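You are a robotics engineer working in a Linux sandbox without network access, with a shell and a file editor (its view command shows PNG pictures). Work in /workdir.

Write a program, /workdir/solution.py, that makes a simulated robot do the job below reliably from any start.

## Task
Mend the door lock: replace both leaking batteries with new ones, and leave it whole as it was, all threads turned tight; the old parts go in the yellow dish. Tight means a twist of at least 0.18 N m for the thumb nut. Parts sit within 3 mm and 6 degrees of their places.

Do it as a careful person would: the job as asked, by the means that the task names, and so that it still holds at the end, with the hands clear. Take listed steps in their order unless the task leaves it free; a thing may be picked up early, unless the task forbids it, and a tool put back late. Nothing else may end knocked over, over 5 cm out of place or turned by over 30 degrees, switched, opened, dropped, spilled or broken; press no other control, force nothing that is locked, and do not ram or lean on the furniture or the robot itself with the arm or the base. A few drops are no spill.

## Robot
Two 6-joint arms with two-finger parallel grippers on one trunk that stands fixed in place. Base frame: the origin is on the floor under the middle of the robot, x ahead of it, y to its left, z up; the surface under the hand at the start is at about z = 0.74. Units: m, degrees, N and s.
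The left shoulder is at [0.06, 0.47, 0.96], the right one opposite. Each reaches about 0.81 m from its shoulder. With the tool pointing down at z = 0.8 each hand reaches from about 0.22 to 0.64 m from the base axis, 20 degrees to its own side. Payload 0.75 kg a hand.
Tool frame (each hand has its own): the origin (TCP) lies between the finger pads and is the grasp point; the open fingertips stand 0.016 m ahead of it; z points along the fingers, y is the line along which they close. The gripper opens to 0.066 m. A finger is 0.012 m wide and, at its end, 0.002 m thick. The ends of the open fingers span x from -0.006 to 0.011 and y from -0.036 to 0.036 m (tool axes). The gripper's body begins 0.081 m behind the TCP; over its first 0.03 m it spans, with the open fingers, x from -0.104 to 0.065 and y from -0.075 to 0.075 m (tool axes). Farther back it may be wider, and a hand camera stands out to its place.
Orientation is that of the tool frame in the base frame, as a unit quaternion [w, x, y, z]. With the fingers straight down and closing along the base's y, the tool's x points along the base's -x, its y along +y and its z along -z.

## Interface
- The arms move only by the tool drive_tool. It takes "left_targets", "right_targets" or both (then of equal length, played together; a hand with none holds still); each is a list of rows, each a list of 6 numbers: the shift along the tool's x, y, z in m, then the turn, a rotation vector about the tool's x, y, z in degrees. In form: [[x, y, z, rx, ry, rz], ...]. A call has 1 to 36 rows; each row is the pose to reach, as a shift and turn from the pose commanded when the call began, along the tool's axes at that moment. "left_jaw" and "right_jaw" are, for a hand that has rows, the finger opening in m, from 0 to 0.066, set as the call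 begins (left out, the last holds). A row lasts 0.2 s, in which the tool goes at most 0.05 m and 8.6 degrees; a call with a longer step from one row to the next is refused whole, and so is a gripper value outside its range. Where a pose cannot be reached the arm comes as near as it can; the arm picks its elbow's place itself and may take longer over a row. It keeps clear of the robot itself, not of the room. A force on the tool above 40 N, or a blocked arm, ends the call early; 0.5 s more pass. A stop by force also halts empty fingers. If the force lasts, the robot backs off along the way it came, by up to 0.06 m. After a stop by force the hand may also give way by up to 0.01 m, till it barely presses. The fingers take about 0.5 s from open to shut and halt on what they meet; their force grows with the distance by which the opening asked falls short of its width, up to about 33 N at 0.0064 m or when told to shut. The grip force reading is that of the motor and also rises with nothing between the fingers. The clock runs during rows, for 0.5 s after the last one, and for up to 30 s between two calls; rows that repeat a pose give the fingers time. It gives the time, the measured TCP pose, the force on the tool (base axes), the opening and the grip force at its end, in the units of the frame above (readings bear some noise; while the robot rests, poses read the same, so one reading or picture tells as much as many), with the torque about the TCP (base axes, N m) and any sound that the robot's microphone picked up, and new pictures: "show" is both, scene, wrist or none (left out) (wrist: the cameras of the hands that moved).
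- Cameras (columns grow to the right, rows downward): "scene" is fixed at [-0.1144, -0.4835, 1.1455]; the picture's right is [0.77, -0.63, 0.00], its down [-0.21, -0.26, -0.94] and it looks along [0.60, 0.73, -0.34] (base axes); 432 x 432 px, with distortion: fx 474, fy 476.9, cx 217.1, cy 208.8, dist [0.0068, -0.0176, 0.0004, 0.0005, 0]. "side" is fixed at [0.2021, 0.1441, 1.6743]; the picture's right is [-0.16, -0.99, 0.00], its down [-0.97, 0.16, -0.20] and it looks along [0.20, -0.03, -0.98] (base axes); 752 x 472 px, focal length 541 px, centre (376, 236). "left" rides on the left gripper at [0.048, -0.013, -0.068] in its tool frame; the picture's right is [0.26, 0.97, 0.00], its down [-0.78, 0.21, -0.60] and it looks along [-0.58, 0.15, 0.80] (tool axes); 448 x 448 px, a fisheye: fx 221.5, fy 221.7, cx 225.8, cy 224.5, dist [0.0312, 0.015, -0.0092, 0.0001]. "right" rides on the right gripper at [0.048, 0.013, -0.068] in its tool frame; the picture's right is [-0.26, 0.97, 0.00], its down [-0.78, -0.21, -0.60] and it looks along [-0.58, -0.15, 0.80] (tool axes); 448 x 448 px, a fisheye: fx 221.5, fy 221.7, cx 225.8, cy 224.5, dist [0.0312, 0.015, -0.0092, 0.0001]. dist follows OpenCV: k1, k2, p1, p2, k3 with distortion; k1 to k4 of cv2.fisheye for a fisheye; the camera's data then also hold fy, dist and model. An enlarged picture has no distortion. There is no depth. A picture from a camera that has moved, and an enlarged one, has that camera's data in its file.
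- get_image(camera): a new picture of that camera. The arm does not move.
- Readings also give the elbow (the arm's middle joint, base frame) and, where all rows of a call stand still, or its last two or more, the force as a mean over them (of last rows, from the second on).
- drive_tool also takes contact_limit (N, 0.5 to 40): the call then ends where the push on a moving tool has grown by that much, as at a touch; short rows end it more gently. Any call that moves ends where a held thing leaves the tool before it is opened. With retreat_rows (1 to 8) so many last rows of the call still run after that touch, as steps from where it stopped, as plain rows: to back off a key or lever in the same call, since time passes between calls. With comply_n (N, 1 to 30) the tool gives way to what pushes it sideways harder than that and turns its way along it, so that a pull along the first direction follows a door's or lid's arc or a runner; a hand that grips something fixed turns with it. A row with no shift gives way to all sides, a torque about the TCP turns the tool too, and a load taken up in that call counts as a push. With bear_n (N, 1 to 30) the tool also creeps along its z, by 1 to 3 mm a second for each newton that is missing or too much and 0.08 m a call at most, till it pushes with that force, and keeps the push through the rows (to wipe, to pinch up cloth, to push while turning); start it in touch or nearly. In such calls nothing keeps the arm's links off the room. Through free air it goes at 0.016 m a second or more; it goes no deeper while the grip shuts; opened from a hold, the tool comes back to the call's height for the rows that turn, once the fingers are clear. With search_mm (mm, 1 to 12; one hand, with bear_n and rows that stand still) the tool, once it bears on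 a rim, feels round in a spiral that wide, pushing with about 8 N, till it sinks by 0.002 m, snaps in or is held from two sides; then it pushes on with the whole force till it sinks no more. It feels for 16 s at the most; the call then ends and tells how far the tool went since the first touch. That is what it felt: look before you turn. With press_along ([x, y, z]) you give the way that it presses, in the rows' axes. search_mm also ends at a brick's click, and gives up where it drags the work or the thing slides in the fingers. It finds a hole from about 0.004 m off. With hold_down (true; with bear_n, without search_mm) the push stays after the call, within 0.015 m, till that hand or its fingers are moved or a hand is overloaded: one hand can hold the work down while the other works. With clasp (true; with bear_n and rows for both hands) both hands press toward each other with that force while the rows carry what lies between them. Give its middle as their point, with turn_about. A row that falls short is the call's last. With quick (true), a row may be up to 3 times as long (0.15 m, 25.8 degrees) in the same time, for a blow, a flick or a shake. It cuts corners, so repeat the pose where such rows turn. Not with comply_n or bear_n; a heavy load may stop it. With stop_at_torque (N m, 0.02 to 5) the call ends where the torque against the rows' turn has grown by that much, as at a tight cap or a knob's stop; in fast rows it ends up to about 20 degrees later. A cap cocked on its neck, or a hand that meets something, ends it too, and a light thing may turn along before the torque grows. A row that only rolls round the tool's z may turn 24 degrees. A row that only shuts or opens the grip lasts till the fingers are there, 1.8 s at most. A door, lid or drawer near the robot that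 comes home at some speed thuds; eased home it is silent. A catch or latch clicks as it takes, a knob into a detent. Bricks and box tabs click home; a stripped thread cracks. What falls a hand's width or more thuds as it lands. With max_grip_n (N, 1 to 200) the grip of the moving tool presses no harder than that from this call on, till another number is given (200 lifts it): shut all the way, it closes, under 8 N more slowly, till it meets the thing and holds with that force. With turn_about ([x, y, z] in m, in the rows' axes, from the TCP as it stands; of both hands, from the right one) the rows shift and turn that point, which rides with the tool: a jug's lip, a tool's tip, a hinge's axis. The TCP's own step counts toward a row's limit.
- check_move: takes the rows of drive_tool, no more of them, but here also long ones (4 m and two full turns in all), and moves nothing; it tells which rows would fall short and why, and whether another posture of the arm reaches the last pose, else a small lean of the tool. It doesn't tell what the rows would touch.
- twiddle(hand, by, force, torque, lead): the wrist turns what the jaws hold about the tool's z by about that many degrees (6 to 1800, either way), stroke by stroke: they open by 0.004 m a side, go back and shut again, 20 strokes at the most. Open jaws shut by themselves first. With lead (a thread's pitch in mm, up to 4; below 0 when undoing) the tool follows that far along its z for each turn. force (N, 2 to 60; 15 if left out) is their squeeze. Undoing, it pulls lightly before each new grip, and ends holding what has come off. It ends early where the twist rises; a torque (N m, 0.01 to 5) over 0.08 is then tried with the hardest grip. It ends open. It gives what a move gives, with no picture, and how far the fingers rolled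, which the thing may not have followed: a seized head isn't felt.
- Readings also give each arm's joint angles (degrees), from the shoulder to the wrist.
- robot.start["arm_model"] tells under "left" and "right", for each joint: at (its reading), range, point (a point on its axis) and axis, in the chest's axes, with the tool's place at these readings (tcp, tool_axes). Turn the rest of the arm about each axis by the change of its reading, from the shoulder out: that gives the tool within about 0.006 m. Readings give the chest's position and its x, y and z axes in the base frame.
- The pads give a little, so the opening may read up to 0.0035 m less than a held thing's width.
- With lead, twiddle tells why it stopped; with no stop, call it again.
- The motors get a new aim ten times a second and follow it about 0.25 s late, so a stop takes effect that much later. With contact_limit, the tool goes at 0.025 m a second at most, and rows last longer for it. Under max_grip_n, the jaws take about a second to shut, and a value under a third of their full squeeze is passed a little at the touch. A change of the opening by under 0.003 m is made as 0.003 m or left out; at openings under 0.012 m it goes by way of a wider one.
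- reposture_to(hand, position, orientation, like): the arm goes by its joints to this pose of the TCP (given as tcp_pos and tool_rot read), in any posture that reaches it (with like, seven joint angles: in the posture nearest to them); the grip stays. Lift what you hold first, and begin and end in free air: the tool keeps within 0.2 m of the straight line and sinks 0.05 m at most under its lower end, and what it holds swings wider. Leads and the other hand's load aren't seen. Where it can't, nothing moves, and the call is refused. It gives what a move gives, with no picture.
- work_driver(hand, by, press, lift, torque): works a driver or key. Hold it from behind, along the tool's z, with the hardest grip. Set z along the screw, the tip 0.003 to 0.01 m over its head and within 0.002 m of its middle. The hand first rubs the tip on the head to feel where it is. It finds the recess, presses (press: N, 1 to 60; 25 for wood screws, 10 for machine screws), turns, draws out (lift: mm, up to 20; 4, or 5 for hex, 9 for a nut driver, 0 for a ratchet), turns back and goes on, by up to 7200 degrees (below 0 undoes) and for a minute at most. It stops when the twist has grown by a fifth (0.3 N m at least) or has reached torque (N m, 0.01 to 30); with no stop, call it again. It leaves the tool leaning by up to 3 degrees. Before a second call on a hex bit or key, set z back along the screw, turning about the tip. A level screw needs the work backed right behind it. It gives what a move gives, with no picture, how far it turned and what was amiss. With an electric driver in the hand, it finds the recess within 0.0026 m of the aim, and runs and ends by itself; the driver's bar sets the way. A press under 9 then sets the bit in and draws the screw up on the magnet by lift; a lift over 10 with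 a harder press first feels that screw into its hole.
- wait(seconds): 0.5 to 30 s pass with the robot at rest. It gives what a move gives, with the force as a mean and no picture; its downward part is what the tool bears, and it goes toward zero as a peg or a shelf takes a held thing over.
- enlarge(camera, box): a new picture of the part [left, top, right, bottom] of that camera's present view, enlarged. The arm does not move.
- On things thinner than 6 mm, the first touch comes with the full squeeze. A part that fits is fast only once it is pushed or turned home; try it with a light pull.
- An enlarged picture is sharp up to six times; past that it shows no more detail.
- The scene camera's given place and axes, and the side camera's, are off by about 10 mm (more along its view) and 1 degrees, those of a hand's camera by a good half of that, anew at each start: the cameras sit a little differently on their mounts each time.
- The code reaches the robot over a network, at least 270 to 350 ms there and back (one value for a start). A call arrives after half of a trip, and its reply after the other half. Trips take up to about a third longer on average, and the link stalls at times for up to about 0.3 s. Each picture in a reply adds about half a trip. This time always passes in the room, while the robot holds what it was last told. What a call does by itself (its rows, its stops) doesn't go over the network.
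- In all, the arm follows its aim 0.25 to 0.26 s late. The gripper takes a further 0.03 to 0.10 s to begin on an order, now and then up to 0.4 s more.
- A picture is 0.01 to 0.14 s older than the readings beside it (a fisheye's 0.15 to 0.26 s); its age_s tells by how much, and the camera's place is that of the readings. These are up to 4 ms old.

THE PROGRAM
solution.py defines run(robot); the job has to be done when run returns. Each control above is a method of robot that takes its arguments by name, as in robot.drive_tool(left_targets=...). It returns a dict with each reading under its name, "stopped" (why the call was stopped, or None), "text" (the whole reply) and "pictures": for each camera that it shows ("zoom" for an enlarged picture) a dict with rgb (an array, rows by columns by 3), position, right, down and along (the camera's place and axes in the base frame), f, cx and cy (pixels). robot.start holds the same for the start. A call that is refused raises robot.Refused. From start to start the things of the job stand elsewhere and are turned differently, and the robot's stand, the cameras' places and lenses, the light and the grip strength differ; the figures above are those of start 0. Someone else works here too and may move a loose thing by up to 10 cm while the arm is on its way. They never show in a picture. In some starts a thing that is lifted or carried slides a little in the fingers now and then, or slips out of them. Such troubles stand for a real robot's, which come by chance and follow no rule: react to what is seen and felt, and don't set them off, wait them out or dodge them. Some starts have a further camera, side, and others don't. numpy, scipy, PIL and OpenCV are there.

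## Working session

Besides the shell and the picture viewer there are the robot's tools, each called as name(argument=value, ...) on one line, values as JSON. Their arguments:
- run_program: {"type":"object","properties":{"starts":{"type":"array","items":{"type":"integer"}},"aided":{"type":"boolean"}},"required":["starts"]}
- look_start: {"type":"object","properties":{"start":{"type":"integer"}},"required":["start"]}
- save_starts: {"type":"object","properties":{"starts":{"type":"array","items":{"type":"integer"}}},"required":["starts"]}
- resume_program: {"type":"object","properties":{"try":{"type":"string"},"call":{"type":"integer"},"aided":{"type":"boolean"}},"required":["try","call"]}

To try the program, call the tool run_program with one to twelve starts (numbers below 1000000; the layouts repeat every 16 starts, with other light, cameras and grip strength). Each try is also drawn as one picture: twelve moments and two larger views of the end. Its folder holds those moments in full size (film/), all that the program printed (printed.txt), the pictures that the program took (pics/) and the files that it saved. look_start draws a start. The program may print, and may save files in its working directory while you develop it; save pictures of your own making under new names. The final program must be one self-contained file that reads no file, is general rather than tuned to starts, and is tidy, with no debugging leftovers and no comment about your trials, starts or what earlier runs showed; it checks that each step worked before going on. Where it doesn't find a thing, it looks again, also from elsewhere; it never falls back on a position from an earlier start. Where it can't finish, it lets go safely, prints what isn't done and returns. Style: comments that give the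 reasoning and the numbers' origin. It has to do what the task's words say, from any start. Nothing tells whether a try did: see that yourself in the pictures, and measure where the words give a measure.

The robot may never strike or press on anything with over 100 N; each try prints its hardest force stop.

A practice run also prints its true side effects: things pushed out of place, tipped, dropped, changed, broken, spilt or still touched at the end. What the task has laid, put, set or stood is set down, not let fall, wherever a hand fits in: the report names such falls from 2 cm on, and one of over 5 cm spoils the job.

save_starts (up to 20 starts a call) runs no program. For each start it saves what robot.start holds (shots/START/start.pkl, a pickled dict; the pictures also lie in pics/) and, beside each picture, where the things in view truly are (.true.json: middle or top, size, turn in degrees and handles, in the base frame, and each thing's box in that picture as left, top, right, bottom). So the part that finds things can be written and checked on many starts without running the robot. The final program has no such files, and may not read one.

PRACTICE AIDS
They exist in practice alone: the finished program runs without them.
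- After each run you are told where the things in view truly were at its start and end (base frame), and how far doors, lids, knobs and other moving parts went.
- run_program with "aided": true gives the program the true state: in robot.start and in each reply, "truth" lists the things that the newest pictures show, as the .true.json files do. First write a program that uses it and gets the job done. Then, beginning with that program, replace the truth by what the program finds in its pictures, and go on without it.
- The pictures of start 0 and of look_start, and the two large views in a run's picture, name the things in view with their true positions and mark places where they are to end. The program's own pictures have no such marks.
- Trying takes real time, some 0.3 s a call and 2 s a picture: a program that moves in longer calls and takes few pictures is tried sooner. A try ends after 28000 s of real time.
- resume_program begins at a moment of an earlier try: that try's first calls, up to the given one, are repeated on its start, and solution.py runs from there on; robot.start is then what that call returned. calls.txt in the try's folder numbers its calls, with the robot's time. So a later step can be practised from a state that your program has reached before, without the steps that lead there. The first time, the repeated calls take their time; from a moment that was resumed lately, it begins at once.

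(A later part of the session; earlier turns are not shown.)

```bash
cd /workdir; sed -n 250,300p fin/f_job.py; cat fin/e_hands.py
```

```text
    def unscrew(self, nut, grip):
        """As many strokes as the thread needs and about one to spare, on which the nut only rides on its stud. A tight
        nut is broken loose slowly. After that, a twist of 0.2 N m means that it has jammed, and is not forced."""
        arm = grip.arm
        for _ in range(max(2, int((THREAD - self.height(nut)) / RISE + 1.6))):
            self.regrip(nut, grip, -STROKE)
            if self.height(nut) < 0.5 * MM:
                self.turn(arm, 24 - STROKE, rate=3)
            self.turn(arm, STROKE, stop_at_torque=0.2)
            nut.place = shift(z=np.clip(THREAD - self.height(nut), 0, RISE)) @ nut.place

    def lever(self, cell):
        """Pulled straight up, a clipped cell would lift the lock. Tipped about one end, which holds the lock down, it
        leaves its clips a pair at a time. The end is the one that leans the hand toward its shoulder."""
        arm, body = cell.holder, level(cell.world)
        end = -np.sign(body[:3, 0] @ arm.outward(cell.centre))
        pivot, start = body @ shift(end * 0.015), arm.tool
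        for degrees, lift in ((8, 3 * MM), (20, 4 * MM), (20, 8 * MM)):
            T = shift(z=lift) @ pivot @ pose(rot([0, end * degrees, 0])) @ inv(pivot) @ start
            self.check(arm, arm.move(T, 0.002, free=False))

    def comes_free(self, part):
        """Whether the part comes up and the lock stays behind. The cover hides the lock, but it only lies on it."""
        arm = part.holder
        if not self.lifts(arm):
            return False
        if part is self.cover:
            return True
        self.go(arm, shift(z=0.008) @ arm.tool, 0.003)
        lock, moved = self.probe(self.picture(arm, self.lock.extent(0.015)), self.lock, spread(2, 2, 0.2, 1))
        return not lock.count or lock.share > 0.45 and moved[2] < 5 * MM

    def prefer_worker(self, arm, held):
        return 3 * (arm is not self.worker)

    def take_off(self, part):
        """Take a part off the lock and straight up, until it is clear of the studs."""
        grip = self.fetch(part, self.prefer_worker)
        arm = grip.arm
        if part.kind is NUT:
            self.unscrew(part, grip)
        else:
            self.shut_on(part, grip)
        height, start = self.height(part), arm.tool
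        self.hold(part, grip)
        if part.kind in CELLS:
            self.lever(part)
        if not self.comes_free(part):
            self.go(arm, start, 0.003)
            self.seat(part, height)
# ---------------------------------------------------------------------------------------------------------------------
# Taking, carrying and setting down
# ---------------------------------------------------------------------------------------------------------------------

# A grip from above is turned about the vertical from closing across the thing, pitched about the closing line, and
# (round a cell only) slanted about the thing's own axis. The last two reach into corners and to the far side.
Grip = namedtuple("Grip", "arm turn pitch slant", defaults=(0, 0, 0))
Spot = namedtuple("Spot", "point yaw lean")

OPEN = 0.066
HOVER = 0.045                # from this far back the camera sees a thing between the fingers, which still clear it
WIDE, NARROW = 0.011, 0.003  # how much wider than a thing the fingers go down round it, and for the last millimetres

# How a load may slide between two looks: along the pads and round the closing line, hardly across them.
SLIDE = np.array([1.2 * MM, 0.15 * MM, 1.0 * MM, 0.4, 3.0, 0.4])
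# How a thing may move on its floor between two looks: left alone, nudged, or pushed.
DRIFTS = np.array([spread(0.4, 0.05, 0.03, 0.3), spread(4, 0.3, 0.2, 4), spread(12, 0.5, 0.3, 10)])


def grip_width(kind, grip):
    return 2 * kind.half[0 if grip.turn % 180 else 1]


def opening_round(width, spare=WIDE):
    return min(OPEN, width + spare)


class Hands(Scene):
    """Moves among the known things. Grips and spots are chosen by cost, where 1 is about as bad as 10 degrees of
    lean, or as a millimetre too little room at the fingertips."""

    def __init__(self, robot):
        super().__init__(robot)
        self.lock, self.tray, self.dish = Thing(LOCK), Thing(TRAY), Thing(DISH)
        self.failed_grips = []

    def load(self, arm):
        return next((thing for thing in self.things if thing.holder is arm), None)

    def other(self, arm):
        return self.arms[arm is self.arms[0]]

    def obstacles(self, but=None):
        shape = Shape().add(STAND)
        for thing in self.things:
            if thing is not but and not isinstance(thing.holder, Arm):
                shape.add(thing.kind.shape, thing.world, False)
        return Obstacles(shape)

    def floor(self, point):
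        for basin, height in ((self.dish, DISH_Z), (self.tray, TRAY_Z)):
            if basin.covers(point):
                return height
        return BENCH_Z

    @staticmethod
    def crowding(arm, obstacles, T, opening):
        """The cost of working at T. The fingertips want 3 mm of room; the body, which a few degrees of tilt move
        farther, 12 mm; and the joints 6 degrees to their limits."""
        body = apply(T, BODY)
        body = min(obstacles.clearance(body).min(), body[:, 2].min() - TRAY_Z) / MM
        leeway = arm.leeway(T) if body > 2 else 0
        if leeway < 2 or not arm.reaches(T @ shift(z=-HOVER)):
            return np.inf
        tips = obstacles.clearance(apply(T, finger_points(opening))).min() / MM
        return max(0, 3 - tips) + 6 * (tips < 0.3) + 0.4 * max(0, 12 - body) + max(0, 6 - leeway)

    def travel(self, arm, T, jaw=None):
        """Go to T, rising over all that is in the way. A load is carried low, so that it has not far to fall."""
        load, obstacles = self.load(arm), self.obstacles()
        jaw, margin = (None, 0.012) if load else (jaw, 0.025)
        points = np.vstack([finger_points(max(arm.width, jaw or 0))[::3], BODY])
        if load:
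            points = np.vstack([points, apply(load.place, hull(load.kind))])

        def lift_at(q):
            here = apply(arm.tool_at(q), points)
            for lift in np.arange(0, 0.12, 0.005):
                if min(obstacles.clearance(here + lift * Z).min(), here[:, 2].min() + lift - TRAY_Z) >= margin:
                    return lift
            return 0.12

        path = [arm.q] + arm.line(T, 0.025)
        lifts = maximum_filter1d([0.0] + [lift_at(q) for q in path[1:-1]] + [0.0], 3)  # rise early and sink late
        raised = [arm.chain.solve(shift(z=lift) @ arm.chain.forward(q)[0], q) for q, lift in zip(path, lifts)]
        self.check(arm, arm.follow([q for q in raised if q is not None] + path[-1:], jaw))

    def stow(self, arm):
        """Bring a hand high up before its own shoulder, out of the other's way."""
        T = shift(0.30, arm.shoulder[1], 1.0) @ DOWN
        if norm(arm.tool[:3, 3] - T[:3, 3]) > 0.03:
            self.travel(arm, T)

    def lose(self, thing):
        self.put(thing, thing.world, spread(20, 20, 20, 20))
        self.missing.append(thing)

    def check(self, arm, arrived=True):
        """Make sure that the arm has arrived and still has its load; the thinnest part is 16 mm wide."""
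        load = self.load(arm)
        if load and (arm.width < 6 * MM or "left the tool" in (arm.reply["stopped"] or "")):
            self.lose(load)
            raise Setback("the %s slipped out of the fingers" % load.kind.name)
        if not arrived:
            raise Setback("the %s arm was %s" % (arm.side, arm.reply["stopped"]))

    def go(self, arm, T, step=0.01):
        self.check(arm, arm.move(T, step))

    def lifts(self, arm):
        """Whether the load comes up. The soft arm gives 2.5 N for each mm that it is held back, so 14 mm pull with
        35 N at most. Friction alone may swallow such a lift, hence three tries."""
        start = arm.tool
        for _ in range(3):
            self.go(arm, shift(z=0.014) @ start, 0.003)
            if arm.tool[2, 3] - start[2, 3] > 7 * MM:
                return True
        return False

    def see(self, shot, thing):
        if not self.track(shot, thing, DRIFTS * (0.3 if thing.holder else 1)):
            self.missing.append(thing)
            raise Setback("the %s is not where it was" % thing.kind.name)

    def see_load(self, arm):
        """Measure how the load sits in the fingers. Tells whether it was seen."""
        load = self.load(arm)
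        self.check(arm)
        shot = self.picture(arm, load.extent(0.012))
        # Along the line of sight a fit is weak and errs the same way each time, so looks taken in one after another
        # would walk the load off its place. It is left where it is unless the picture objects by three deviations.
        found, surprise = self.probe(shot, load, SLIDE)
        if found.share > 0.7 and surprise @ found.information @ surprise < 9:
            return True
        seen = self.track(shot, load, (SLIDE, 4 * SLIDE), 0.55)
        if load.kind in CELLS:
            load.place = level(load.place, -Z)
        return seen

    def grip_pose(self, kind, place, grip, spare=WIDE):
        """The tool's pose for a grip, and by how much the floor keeps its fingers from the full bite. A thing is
        taken on the middle of the pads; a nut on the tool's axis, which it is turned about."""
        centre, body = place[:3, 3], level(place) if kind in CELLS else place
        closing = body[:3, :3] @ rot([grip.slant, 0, 0]) @ rot([0, 0, grip.turn]) @ Y
        down = unit(closing[2] * closing - Z)
        T = pose(np.c_[np.cross(closing, down), closing, down] @ rot([0, grip.pitch, 0]), centre)
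        T = T @ shift(0 if kind is NUT else -PAD, 0, kind.bite - TIP)
        tips = apply(T, finger_points(opening_round(grip_width(kind, grip), spare)))
        floor = min(self.floor(centre), centre[2] - kind.half[2]) - 0.7 * MM  # the tips may brush it
        short = max(0, floor - tips[:, 2].min()) / -T[2, 2]
        return T @ shift(z=-short), short

    def choose_grip(self, thing, detour):
        """The best grip of either arm. detour(arm, held) is what it costs later to hold the thing so in that hand."""
        kind, obstacles, mounted = thing.kind, self.obstacles(thing), thing.holder is self.lock
        loose_cell = kind in CELLS and not mounted
        turns = range(0, 360, 30) if kind is NUT else (0, 90, 180, 270) if loose_cell else (0, 180)
        pitches, slants = [0] if mounted else range(-45, 46, 5), range(-40, 41, 5) if loose_cell else [0]

        def possible(grip):
            """A cell taken by its ends cannot be slanted. An upright hand reaches 0.62 m, and lean adds to it."""
            reach = 0.62 + 0.0035 * np.hypot(grip.pitch, grip.slant)
            return not (grip.slant and grip.turn % 180) and grip.arm.distance(thing.centre) < reach

        def cost(grip):
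            """Plain grips come first, and one that has failed makes way for another."""
            return (abs(grip.pitch) / 10 + abs(grip.slant) / 12 + 2 * (loose_cell and grip.turn % 180 > 0)
                    + 3 * self.failed_grips.count((thing, grip.arm, grip.turn % 180)))

        def surcharge(grip):
            T, short = self.grip_pose(kind, thing.world, grip)[0], self.grip_pose(kind, thing.world, grip, NARROW)[1]
            if short > kind.bite - 1.2 * MM:  # the tips have to get past the middle, or a round thing squirts out
                return np.inf
            crowding = self.crowding(grip.arm, obstacles, T, opening_round(grip_width(kind, grip)))
            if crowding == np.inf:
                return crowding
            wrist = abs(grip.arm.joints_for(T)[5])
            return crowding + 0.8 * short / MM + wrist / 400 + detour(grip.arm, inv(T) @ thing.world)

        grips = filter(possible, map(Grip._make, product(self.arms, turns, pitches, slants)))
        best = cheapest([(cost(grip), grip) for grip in grips], surcharge)
        if best is None:
            raise Trouble("the %s lies where no hand can take it" % kind.name)
        return best

    def fail_grip(self, thing, grip, words):
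        self.failed_grips.append((thing, grip.arm, grip.turn % 180))
        raise Setback(words % thing.kind.name)

    def reach_for(self, thing, grip):
        """From the hover, line up just over the thing and bring the open fingers down round it."""
        arm, width = grip.arm, grip_width(thing.kind, grip)
        T, deeper = (self.grip_pose(thing.kind, thing.world, grip, spare)[0] for spare in (WIDE, NARROW))
        arm.move(T @ shift(z=-0.02), 0.012, jaw=opening_round(width))
        arm.settle(T @ shift(z=-0.02), 0.7 * MM)
        if not arm.lower(T):
            self.fail_grip(thing, grip, "the fingers did not get round the %s")
        if T[2, 3] - deeper[2, 3] > 1 * MM:
            # The lower finger of a slanted hand meets the floor early; nearly shut, it lets the hand go deeper.
            arm.jaws(opening_round(width, NARROW))
            arm.lower(deeper)
        elif thing.holder is self.lock and thing.kind in CELLS:
            arm.trim(T, 0.6 * MM)  # a clipped cell cannot come to the fingers, so off centre they would drag the lock

    def shut_on(self, thing, grip):
        """Shut with the full force. The pads give, so the opening reads about a millimetre under the width."""
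        grip.arm.jaws(0)
        if abs(grip.arm.width + 1 * MM - grip_width(thing.kind, grip)) > 3.5 * MM:
            self.fail_grip(thing, grip, "the fingers did not close on the %s")

    def hold(self, thing, grip):
        """Make the thing the hand's load. The pads have centred it and turned it square to themselves."""
        held = inv(grip.arm.tool) @ thing.world
        axis = held[:3, 2 if thing.kind is NUT else 0]
        square = axis * ([0, 1, 0] if thing.kind in CELLS and grip.turn % 180 else [1, 0, 1])
        held = pose(turn_onto(axis, square) @ held[:3, :3], held[:3, 3] * [1, 0, 1])
        self.put(thing, held if thing.kind is NUT else level(held, -Z), SLIDE / 2, grip.arm)

    def withdraw(self, arm):
        """Open just enough to be clear, and go back along the fingers."""
        arm.jaws(opening_round(arm.width + 1 * MM))
        self.go(arm, arm.tool @ shift(z=-HOVER), 0.012)

    def resting_pose(self, arm, spot):
        """The tool's pose at which the load, or a finger that sticks out under it, touches the floor at the spot."""
        thing = self.load(arm)
        T = arm.lean(spot.point, spot.lean) @ shift(*spot.point) @ spin(spot.yaw) @ inv(thing.place)
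        lowest = apply(T, np.vstack([apply(thing.place, hull(thing.kind)), finger_points(arm.width)]))[:, 2].min()
        return shift(z=self.floor(spot.point) - lowest) @ T

    def choose_spot(self, arm, points, costs, yaws, leans, room, taker=None, limit=np.inf):
        """The best spot for the arm's load among floor points with these costs, or None. The load needs this much
        room all round and likes twice as much; a taker is the arm that has to be able to pick it up there."""
        thing, obstacles = self.load(arm), self.obstacles()
        kind, now = thing.kind, heading(thing.world[:2, 0])
        outline = np.unique((hull(kind) * [1, 1, 0]).round(3), axis=0)
        outline = np.vstack([outline + 4 * MM * Z, outline + 0.058 * Z])  # on the floor, and level with the door lever
        usable = (obstacles.clearance(points + 4 * MM * Z) > room + kind.half[1]) & (arm.distance(points) < 0.7)

        def surcharge(spot):
            place = shift(*spot.point) @ spin(spot.yaw)
            free = obstacles.clearance(apply(place, outline)).min()
            if free < room:
                return np.inf
            cost = self.crowding(arm, obstacles, self.resting_pose(arm, spot), opening_round(arm.width))
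            if taker and cost < np.inf:
                grips = [self.grip_pose(kind, shift(z=kind.half[2]) @ place, Grip(taker, turn))[0] for turn in (0, 180)]
                opening = opening_round(2 * kind.half[1] + 6 * MM)  # a cell may roll a few millimetres
                cost += min(4, *(self.crowding(taker, obstacles, T, opening) for T in grips))
            return cost + 0.1 * max(0, 2 * room - free) / MM

        options = [(cost + abs(wrap(yaw - now)) / 180 + lean / 10, Spot(point, yaw, lean))
                   for point, cost in zip(points[usable], costs[usable]) for yaw in yaws for lean in leans]
        return cheapest(options, surcharge, limit)

    def set_down(self, arm, spot, basin=None):
        """Set the load down on the floor, let go and see where it has come to lie."""
        thing = self.load(arm)
        self.travel(arm, shift(z=0.035 if basin else 0.02) @ self.resting_pose(arm, spot))  # the dish is 21 mm deep
        self.see_load(arm)
        if basin:
            before = basin.place
            self.see(self.picture(arm, basin.extent(0.01)), basin)
            spot = spot._replace(point=apply(basin.place @ inv(before), spot.point))
        T = self.resting_pose(arm, spot)
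        self.go(arm, shift(z=0.012) @ T)
        arm.lower(shift(z=-0.5 * MM) @ T)
        self.check(arm)
        lying = shift(*thing.centre[:2], self.floor(spot.point) + thing.kind.half[2])
        self.put(thing, lying @ spin(heading(thing.world[:2, 0])), spread(2, 1, 0.5, 4))
        self.withdraw(arm)
        self.see(self.picture(arm, thing.extent(0.025)), thing)
```

```bash
cd /workdir; cat fin/a_head.py
```

```text
"""Mend the door lock: change its two leaking cells for fresh ones and close it up again.

From its plate upward the lock holds two cells, an orange strap, a black cover and, on two studs, two brass thumb
nuts. The program lays nuts, cover and strap aside, puts the leaking cells in the yellow dish, builds the lock up
again round the fresh cells and turns both nuts tight.

The arms are soft and truly lie millimetres and degrees from their readings, while the parts leave about a millimetre
of play. So every grip and every fit is aimed through the hand's own camera: colours tell roughly where a thing lies,
a wire model fitted to the edges in the picture tells exactly, and one Kalman filter shares each result out between
the arm's errors, the camera's mount and the thing's place.

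Units are m, degrees and N. A place or pose is a 4 x 4 matrix. Sizes of parts and fingers are as measured on them;
limits and tolerances of the robot are from its description.
"""
from collections import namedtuple
from contextlib import suppress
from functools import partial
from itertools import product
from operator import itemgetter

import cv2
import numpy as np
from scipy.linalg import block_diag
from scipy.ndimage import gaussian_filter1d, maximum_filter1d
from scipy.spatial.transform import Rotation


class Trouble(Exception):
    """The job cannot go on."""


class Setback(Trouble):
    """A step has failed in a way that a fresh look and another try may put right."""


# ---------------------------------------------------------------------------------------------------------------------
# Geometry
# ---------------------------------------------------------------------------------------------------------------------

inv, norm = np.linalg.inv, np.linalg.norm
MM = 0.001
X, Y, Z = np.eye(3)


def rot(degrees):
    """The matrix of a rotation vector."""
    return Rotation.from_rotvec(np.radians(degrees)).as_matrix()


def rotvec(R):
    return np.degrees(Rotation.from_matrix(R[:3, :3]).as_rotvec())


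def pose(R=None, p=(0, 0, 0)):
    T = np.eye(4)
    if R is not None:
        T[:3, :3] = R[:3, :3]
    T[:3, 3] = p
    return T


def shift(x=0.0, y=0.0, z=0.0):
    return pose(None, (x, y, z))


def spin(degrees):
    return pose(rot([0, 0, degrees]))


def apply(T, points):
    return np.asarray(points, float) @ T[:3, :3].T + T[:3, 3]


def nudge(T, x):
    """T after a small shift and turn x along its own axes."""
    return T @ pose(rot(x[3:]), x[:3])


def gap(A, B):
    """The nudge that takes A to B."""
    D = inv(A) @ B
    return np.r_[D[:3, 3], rotvec(D)]


def unit(v):
    v = np.asarray(v, float)
    return v / np.maximum(norm(v, axis=-1, keepdims=True), 1e-12)


def heading(v):
    return np.degrees(np.arctan2(v[1], v[0]))


def wrap(degrees):
    return (degrees + 180) % 360 - 180


def angle(a, b):
    return np.degrees(np.arccos(np.clip(unit(a) @ unit(b), -1, 1)))


def turn_onto(a, b):
    """The shortest turn from direction a to direction b."""
    return rot(angle(a, b) * unit(np.cross(a, b)))


def level(T, up=Z):
    """T rolled about its x until its z is nearest to up. A cell is round, so its roll means nothing."""
    side = unit(np.cross(up, T[:3, 0]))
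    return pose(np.c_[T[:3, 0], side, np.cross(T[:3, 0], side)], T[:3, 3])


def block(half, centre=(0, 0, 0), step=np.inf):
    """The corners of a box of these half sizes or, with a step, a grid of points through it."""
    sides = [np.linspace(-h, h, int(2 * h / step) + 2) if h else [0.0] for h in half]
    return np.stack(np.meshgrid(*sides), -1).reshape(-1, 3) + centre


def cheapest(options, surcharge, limit=np.inf):
    """Of (cost, option) pairs the option whose cost and surcharge add up to the least, or None if none is under the
    limit. Surcharges are slow to work out, so only options that can still win get one."""
    best = None
    for cost, option in sorted(options, key=itemgetter(0)):
        if cost >= limit:
            break
        cost += surcharge(option)
        if cost < limit:
            best, limit = option, cost
    return best


# ---------------------------------------------------------------------------------------------------------------------
# The arms
# ---------------------------------------------------------------------------------------------------------------------

DOWN = pose(np.diag([-1.0, 1.0, -1.0]))  # fingers straight down, closing along the base's y
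JOINTS = [0, 1, 3, 4, 5, 6]              # the third of the seven readings belongs to no joint of a six-joint arm

# The hand cameras' nominal places and axes (right, down, along) in the tool frame; the two are mirror images.
MOUNTS = {side: pose(Rotation.from_matrix([[0.256 * s, -0.7757, -0.5769],
                                           [0.9667, 0.2054 * s, 0.1527 * s],
                                           [0.0, -0.5967, 0.8024]]).as_matrix(), (0.0475, -0.0128 * s, -0.0678))
          for side, s in (("left", 1), ("right", -1))}


class Chain:
    """An arm's kinematics in the base frame, from the model that the robot hands over."""

    def __init__(self, start, side):
        model, chest = start["arm_model"][side], np.array(start["chest position"])
        self.at = np.array(model["at"])[JOINTS]
        self.limits = np.array(model["range"])[JOINTS]
        self.points = np.array(model["point"])[JOINTS] + chest
        self.axes = unit(np.array(model["axis"])[JOINTS])
        axes = Rotation.from_matrix(np.array(model["tool_axes"]).T).as_matrix()
        self.tool = pose(axes, np.array(model["tcp"]) + chest)

    def forward(self, q):
        """The tool's pose at joint angles q, and its Jacobian (m and degrees for a degree)."""
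        turns = rot(self.axes * (q - self.at)[:, None])
        T, axes, points = np.eye(4), np.zeros((6, 3)), np.zeros((6, 3))
        for i in range(6):
            axes[i], points[i] = T[:3, :3] @ self.axes[i], apply(T, self.points[i])
            T = T @ pose(turns[i], self.points[i] - turns[i] @ self.points[i])
        T = T @ self.tool
        return T, np.vstack([np.radians(np.cross(axes, T[:3, 3] - points)).T, axes.T])

    def miss(self, T, q):
        """The shift and turn that the tool lacks of T, and the Jacobian."""
        now, J = self.forward(q)
        return np.r_[T[:3, 3] - now[:3, 3], rotvec(T[:3, :3] @ now[:3, :3].T)], J

    def solve(self, T, q):
        """Joint angles for T by Newton's method from q, or None. Steps of 20 degrees at most keep the posture."""
        q = np.array(q, float)
        for _ in range(40):
            miss, J = self.miss(T, q)
            if norm(miss[:3]) < 1e-6 and norm(miss[3:]) < 1e-3:
                return q
            step = np.linalg.lstsq(J, miss, rcond=None)[0]
            q += step * min(1.0, 20 / np.abs(step).max())
        return None

    def margin(self, q):
        return min((q - self.limits[:, 0]).min(), (self.limits[:, 1] - q).min())


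class Arm:
    """One arm, steered by its joints, since that is where its errors sit.

    A joint is a spring with dry friction: it stands still anywhere within a dead band round its aim, and the arm's
    weight shifts that band. So a move leads each joint's aim by half the band the way that the joint is going, and
    band and shift are learnt from where the joint comes to rest.

    q holds the joints' readings and aim what they were last told. The true angles are q + offsets, and mount is the
    camera's true place in the tool frame; the Scene keeps those two up to date.
    """

    # In degrees, at a reach of 0.5 m: the shift of each joint's dead band (the weight on it over its stiffness), and
    # half the band's width (its friction over its stiffness).
    SAG = np.array([0.0, -1.4, -0.4, 0.0, 0.0, 0.0])
    HALF_PLAY = np.array([0.16, 1.28, 0.45, 0.12, 0.22, 0.18])

    def __init__(self, robot, side):
        self.robot, self.side = robot, side
        self.chain = Chain(robot.start, side)
        self.offsets, self.mount = np.zeros(6), MOUNTS[side]
        self.take(robot.start)
        self.aim = self.q
        self.band = np.c_[self.SAG, self.HALF_PLAY]
        self.doubt = np.array([np.diag([0.5 * h, 0.2 * h]) ** 2 for h in self.HALF_PLAY])

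    def wake(self):
        """Moves are given as steps from the last command, which is not told at the start. So give one: stay here."""
        place, turn, joints = (self.reply[self.side + key] for key in ("_tcp_pos", "_tool_rot", "_joint angles"))
        self.aim = self.q
        self.take(self.robot.reposture_to(hand=self.side, position=place, orientation=turn, like=joints))

    def take(self, reply):
        """Take over a reply's readings. Joint angles come rounded to 0.1 degrees, which is up to a millimetre at the
        tool; the tool's pose comes to 0.1 mm and sharpens them, each weighed by its rounding error."""
        w, x, y, z = reply[self.side + "_tool_rot"]
        T = pose(Rotation.from_quat([x, y, z, w]).as_matrix(), reply[self.side + "_tcp_pos"])
        q = np.array(reply[self.side + "_joint angles"])[JOINTS]
        miss, J = self.chain.miss(T, q)
        weight = 1 / np.array([0.05 * MM] * 3 + [0.04] * 3)
        self.q = q + np.linalg.lstsq(np.vstack([J * weight[:, None], np.eye(6) / 0.03]),
                                     np.r_[miss * weight, np.zeros(6)], rcond=None)[0]
        self.width = reply[self.side + "_gripper_width"]
        self.twist = T[:3, 2] @ reply[self.side + "_moment"]
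        self.reply = reply

    def tool_at(self, q):
        return self.chain.forward(q + self.offsets)[0]

    @property
    def tool(self):
        return self.tool_at(self.q)

    @property
    def camera(self):
        return self.tool @ self.mount

    @property
    def shoulder(self):
        return self.chain.points[1]

    def distance(self, points):
        """How far from the shoulder points lie, on the level."""
        return norm((points - self.shoulder)[..., :2], axis=-1)

    def outward(self, point):
        return unit((point - self.shoulder) * [1, 1, 0])

    def lean(self, point, degrees):
        """A turn about the point that tips the hand's body toward the shoulder, which lengthens the reach."""
        return shift(*point) @ pose(rot(degrees * np.cross(self.outward(point), Z))) @ shift(*-point)

    def joints_for(self, T):
        """The readings at which the tool is truly at T, always with the elbow up and the hand down, or None."""
        seed = np.array([-heading(T[:3, 3] - self.shoulder), 25, 85, 0, 65, 0])
        seed[5] = -wrap(heading((inv(self.chain.forward(seed)[0]) @ T)[:2, 0]))
        q = self.chain.solve(T, seed)
        if q is None:
            return None
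        q -= self.offsets
        q[5] = wrap(q[5])
        return q if self.chain.margin(q) > 0.7 else None

    def leeway(self, T):
        """The degrees that are left at T to the nearest joint limit. The wrist's roll keeps 10 more from its wrap."""
        q = self.joints_for(T)
        return -np.inf if q is None else min(self.chain.margin(q), 170 - abs(q[5]))

    def reaches(self, T):
        """Whether T is in reach, with room for the lead of the aims and for later corrections."""
        return self.leeway(T) > 4

    def drive(self, rows, aim, **options):
        """One call of the robot that ends at these aims. Tells whether it ran to its end."""
        self.take(self.robot.drive_tool(**{self.side + "_targets": rows}, **options))
        self.aim = aim
        if self.reply["stopped"]:
            # A stop sets the command to the pose at that moment, from which the arm has since sprung back a little.
            self.aim = self.q
            self.doubt[:, 0, 0] += self.HALF_PLAY ** 2
        return not self.reply["stopped"]

    def send(self, aims, jaw=None, **options):
        """Drive through joint aims, given to the robot as steps of the tool from the last command."""
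        last = self.chain.forward(self.aim)[0]
        if jaw is not None:
            options[self.side + "_jaw"] = float(jaw)
        return self.drive([gap(last, self.chain.forward(a)[0]).tolist() for a in aims], aims[-1], **options)

    def in_rows(self, start, path):
        """The path in steps safely under a row's 0.05 m and 8.6 degrees."""
        rows = []
        for a, b in zip([start] + path, path):
            step = gap(self.chain.forward(a)[0], self.chain.forward(b)[0])
            rows.extend(np.linspace(a, b, int(max(norm(step[:3]) / 0.04, norm(step[3:]) / 7.6)) + 2)[1:])
        return rows

    def burden(self, q):
        """The size of each joint's band at q against its usual one. The shoulder's grows with the reach."""
        return np.r_[1, self.distance(self.chain.forward(q)[0][:3, 3]) / 0.5, 1, 1, 1, 1]

    def aim_for(self, q, way=0):
        """The aims that bring joints which are going this way (1 or -1) to q, or rest them there without strain."""
        return q + self.burden(q) * (self.band[:, 0] + way * self.band[:, 1])

    def follow(self, path, jaw=None, free=True, **options):
        """Take the joints along a path of readings. Tells whether nothing stopped them.

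        In free air the aims end in the middle of their bands, so that the joints rest without strain. Against a thing
        (not free) the lead stays on as a push, and where the joints end says nothing about their friction."""
        path = self.in_rows(self.q, path)
        way, aims = np.zeros(6), []
        for before, after in zip([self.q] + path[:-1], path):
            way = np.where(np.abs(after - before) > 0.02, np.sign(after - before), way)
            if not aims:
                aims.append(self.aim_for(before, way))  # take up the play first, so that all joints start together
            aims.append(self.aim_for(after, way))
        # The last aim is held for a row more, as the arm follows 0.25 s late.
        aims = self.in_rows(self.aim, aims + aims[-1:] + [self.aim_for(path[-1])] * free)
        for i in range(0, len(aims), 36):
            if not self.send(aims[i:i + 36], jaw, **options):
                return False
        if free:
            self.learn(path[-1] - self.q, way)
        return True

    def learn(self, miss, way):
        """A Kalman step for each joint that moved: it falls short by the error in shift + way * half width. A joint
        comes to rest with a scatter of 0.15 degrees, and its shift wanders by a third of that from move to move."""
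        for j in np.flatnonzero(way):
            P, h = self.doubt[j], self.burden(self.q)[j] * np.array([1.0, way[j]])
            P[0, 0] += 0.05 ** 2
            gain = P @ h / (h @ P @ h + 0.15 ** 2)
            self.band[j] += gain * np.clip(miss[j], -1, 1)  # a miss of over a degree is a touch, not friction
            P -= np.outer(gain, h @ P)
        self.band[:, 1] = np.clip(self.band[:, 1], 0.4 * self.HALF_PLAY, 1.7 * self.HALF_PLAY)

    def line(self, T, step):
        """A path on which the TCP goes straight to T while the joints turn evenly, so the wrist never wraps."""
        goal = self.joints_for(T)
        if goal is None:
            raise Setback("a pose is out of the %s arm's reach" % self.side)
        here, turn = self.tool[:3, 3], np.abs(goal - self.q)[[0, 3, 4, 5]].sum()
        n = int(np.ceil(max(1, norm(T[:3, 3] - here) / step, turn / 7)))
        path = []
        for t in np.arange(1, n + 1) / n:
            q = self.q + self.offsets + t * (goal - self.q)
            straight = self.chain.solve(pose(self.chain.forward(q)[0], here + t * (T[:3, 3] - here)), q)
            path.append((q if straight is None else straight) - self.offsets)
        return path

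    def move(self, T, step=0.03, **options):
        """Go straight to T, by this step a row."""
        return self.follow(self.line(T, step), **options)

    def wrist_step(self, sideways):
        """A level shift of the TCP made by the two wrist joints alone. They have the least play, and the hand is so
        long that a millimetre tilts it by under half a degree."""
        step = np.zeros(6)
        step[3:5] = np.linalg.solve(self.chain.forward(self.q)[1][:2, 3:5], sideways[:2])
        return step

    def trim(self, T, within):
        """Come to T within this much sideways by the wrist. The other joints keep their aims, and so stand still."""
        for _ in range(3):
            miss = T[:3, 3] - self.tool[:3, 3]
            if norm(miss[:2]) < within:
                return
            goal = self.q + self.wrist_step(miss * min(1, 5 * MM / norm(miss[:2])))
            way = np.sign(goal - self.q)
            aims = self.aim_for(self.q, way), self.aim_for(goal, way), self.aim_for(goal, way), self.aim_for(goal)
            if self.send([np.where(way, aim, self.aim) for aim in aims]):
                self.learn(goal - self.q, way)

    def settle(self, T, within):
        """Come to T with the whole arm, as near as its friction allows, and trim the rest."""
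        for attempt in range(4):
            miss, slack = T[:3, 3] - self.tool[:3, 3], 1 + 0.2 * attempt
            if max(abs(miss[2]) / (1.5 * MM), norm(miss[:2]) / (2.5 * MM), norm(gap(self.tool, T)[3:]) / 0.8) < slack:
                break
            self.move(T)
        self.trim(T, within)

    def lower(self, T):
        """Go slowly along the fingers to T. Tells whether they got there; 3 mm short is more than friction explains."""
        for _ in range(3):
            if not self.move(T, 0.005):
                return False
            if gap(T, self.tool)[2] > -0.8 * MM:
                break
        return gap(T, self.tool)[2] > -3 * MM

    def wiggle(self, radius):
        """Three circles that widen and close again, with the push kept on, for a part that stands on a rim."""
        spiral = [radius * np.sin(np.pi * t) * rot([0, 0, 1080 * t]) @ X for t in np.linspace(0, 1, 30)]
        self.send([self.aim + self.wrist_step(point) for point in spiral])

    def jaws(self, opening):
        """Set the opening and stand for four rows: the fingers need 0.5 s and may begin 0.5 s late."""
        self.send([self.aim] * 4, opening)

    def roll(self, to, rate=22, **options):
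        """Turn the last joint alone to this angle, by rate degrees a row (24 are allowed). It turns against the
        tool's z. Tells whether it got there."""
        n = max(1, int(np.ceil(abs(to - self.aim[5]) / rate)))
        for wrists in np.array_split(np.linspace(self.aim[5], to, n + 1)[1:], (n + 35) // 36):
            rows = [[0, 0, 0, 0, 0, self.aim[5] - wrist] for wrist in wrists]
            if not self.drive(rows, np.r_[self.aim[:5], wrists[-1]], **options):
                return False
        return True

    def settled_twist(self):
        """The torque about the fingers at rest, as a mean of three readings against their noise."""
        twists = []
        for _ in range(3):
            self.take(self.robot.wait(seconds=0.5))
            twists.append(self.twist)
        return np.mean(twists)
```

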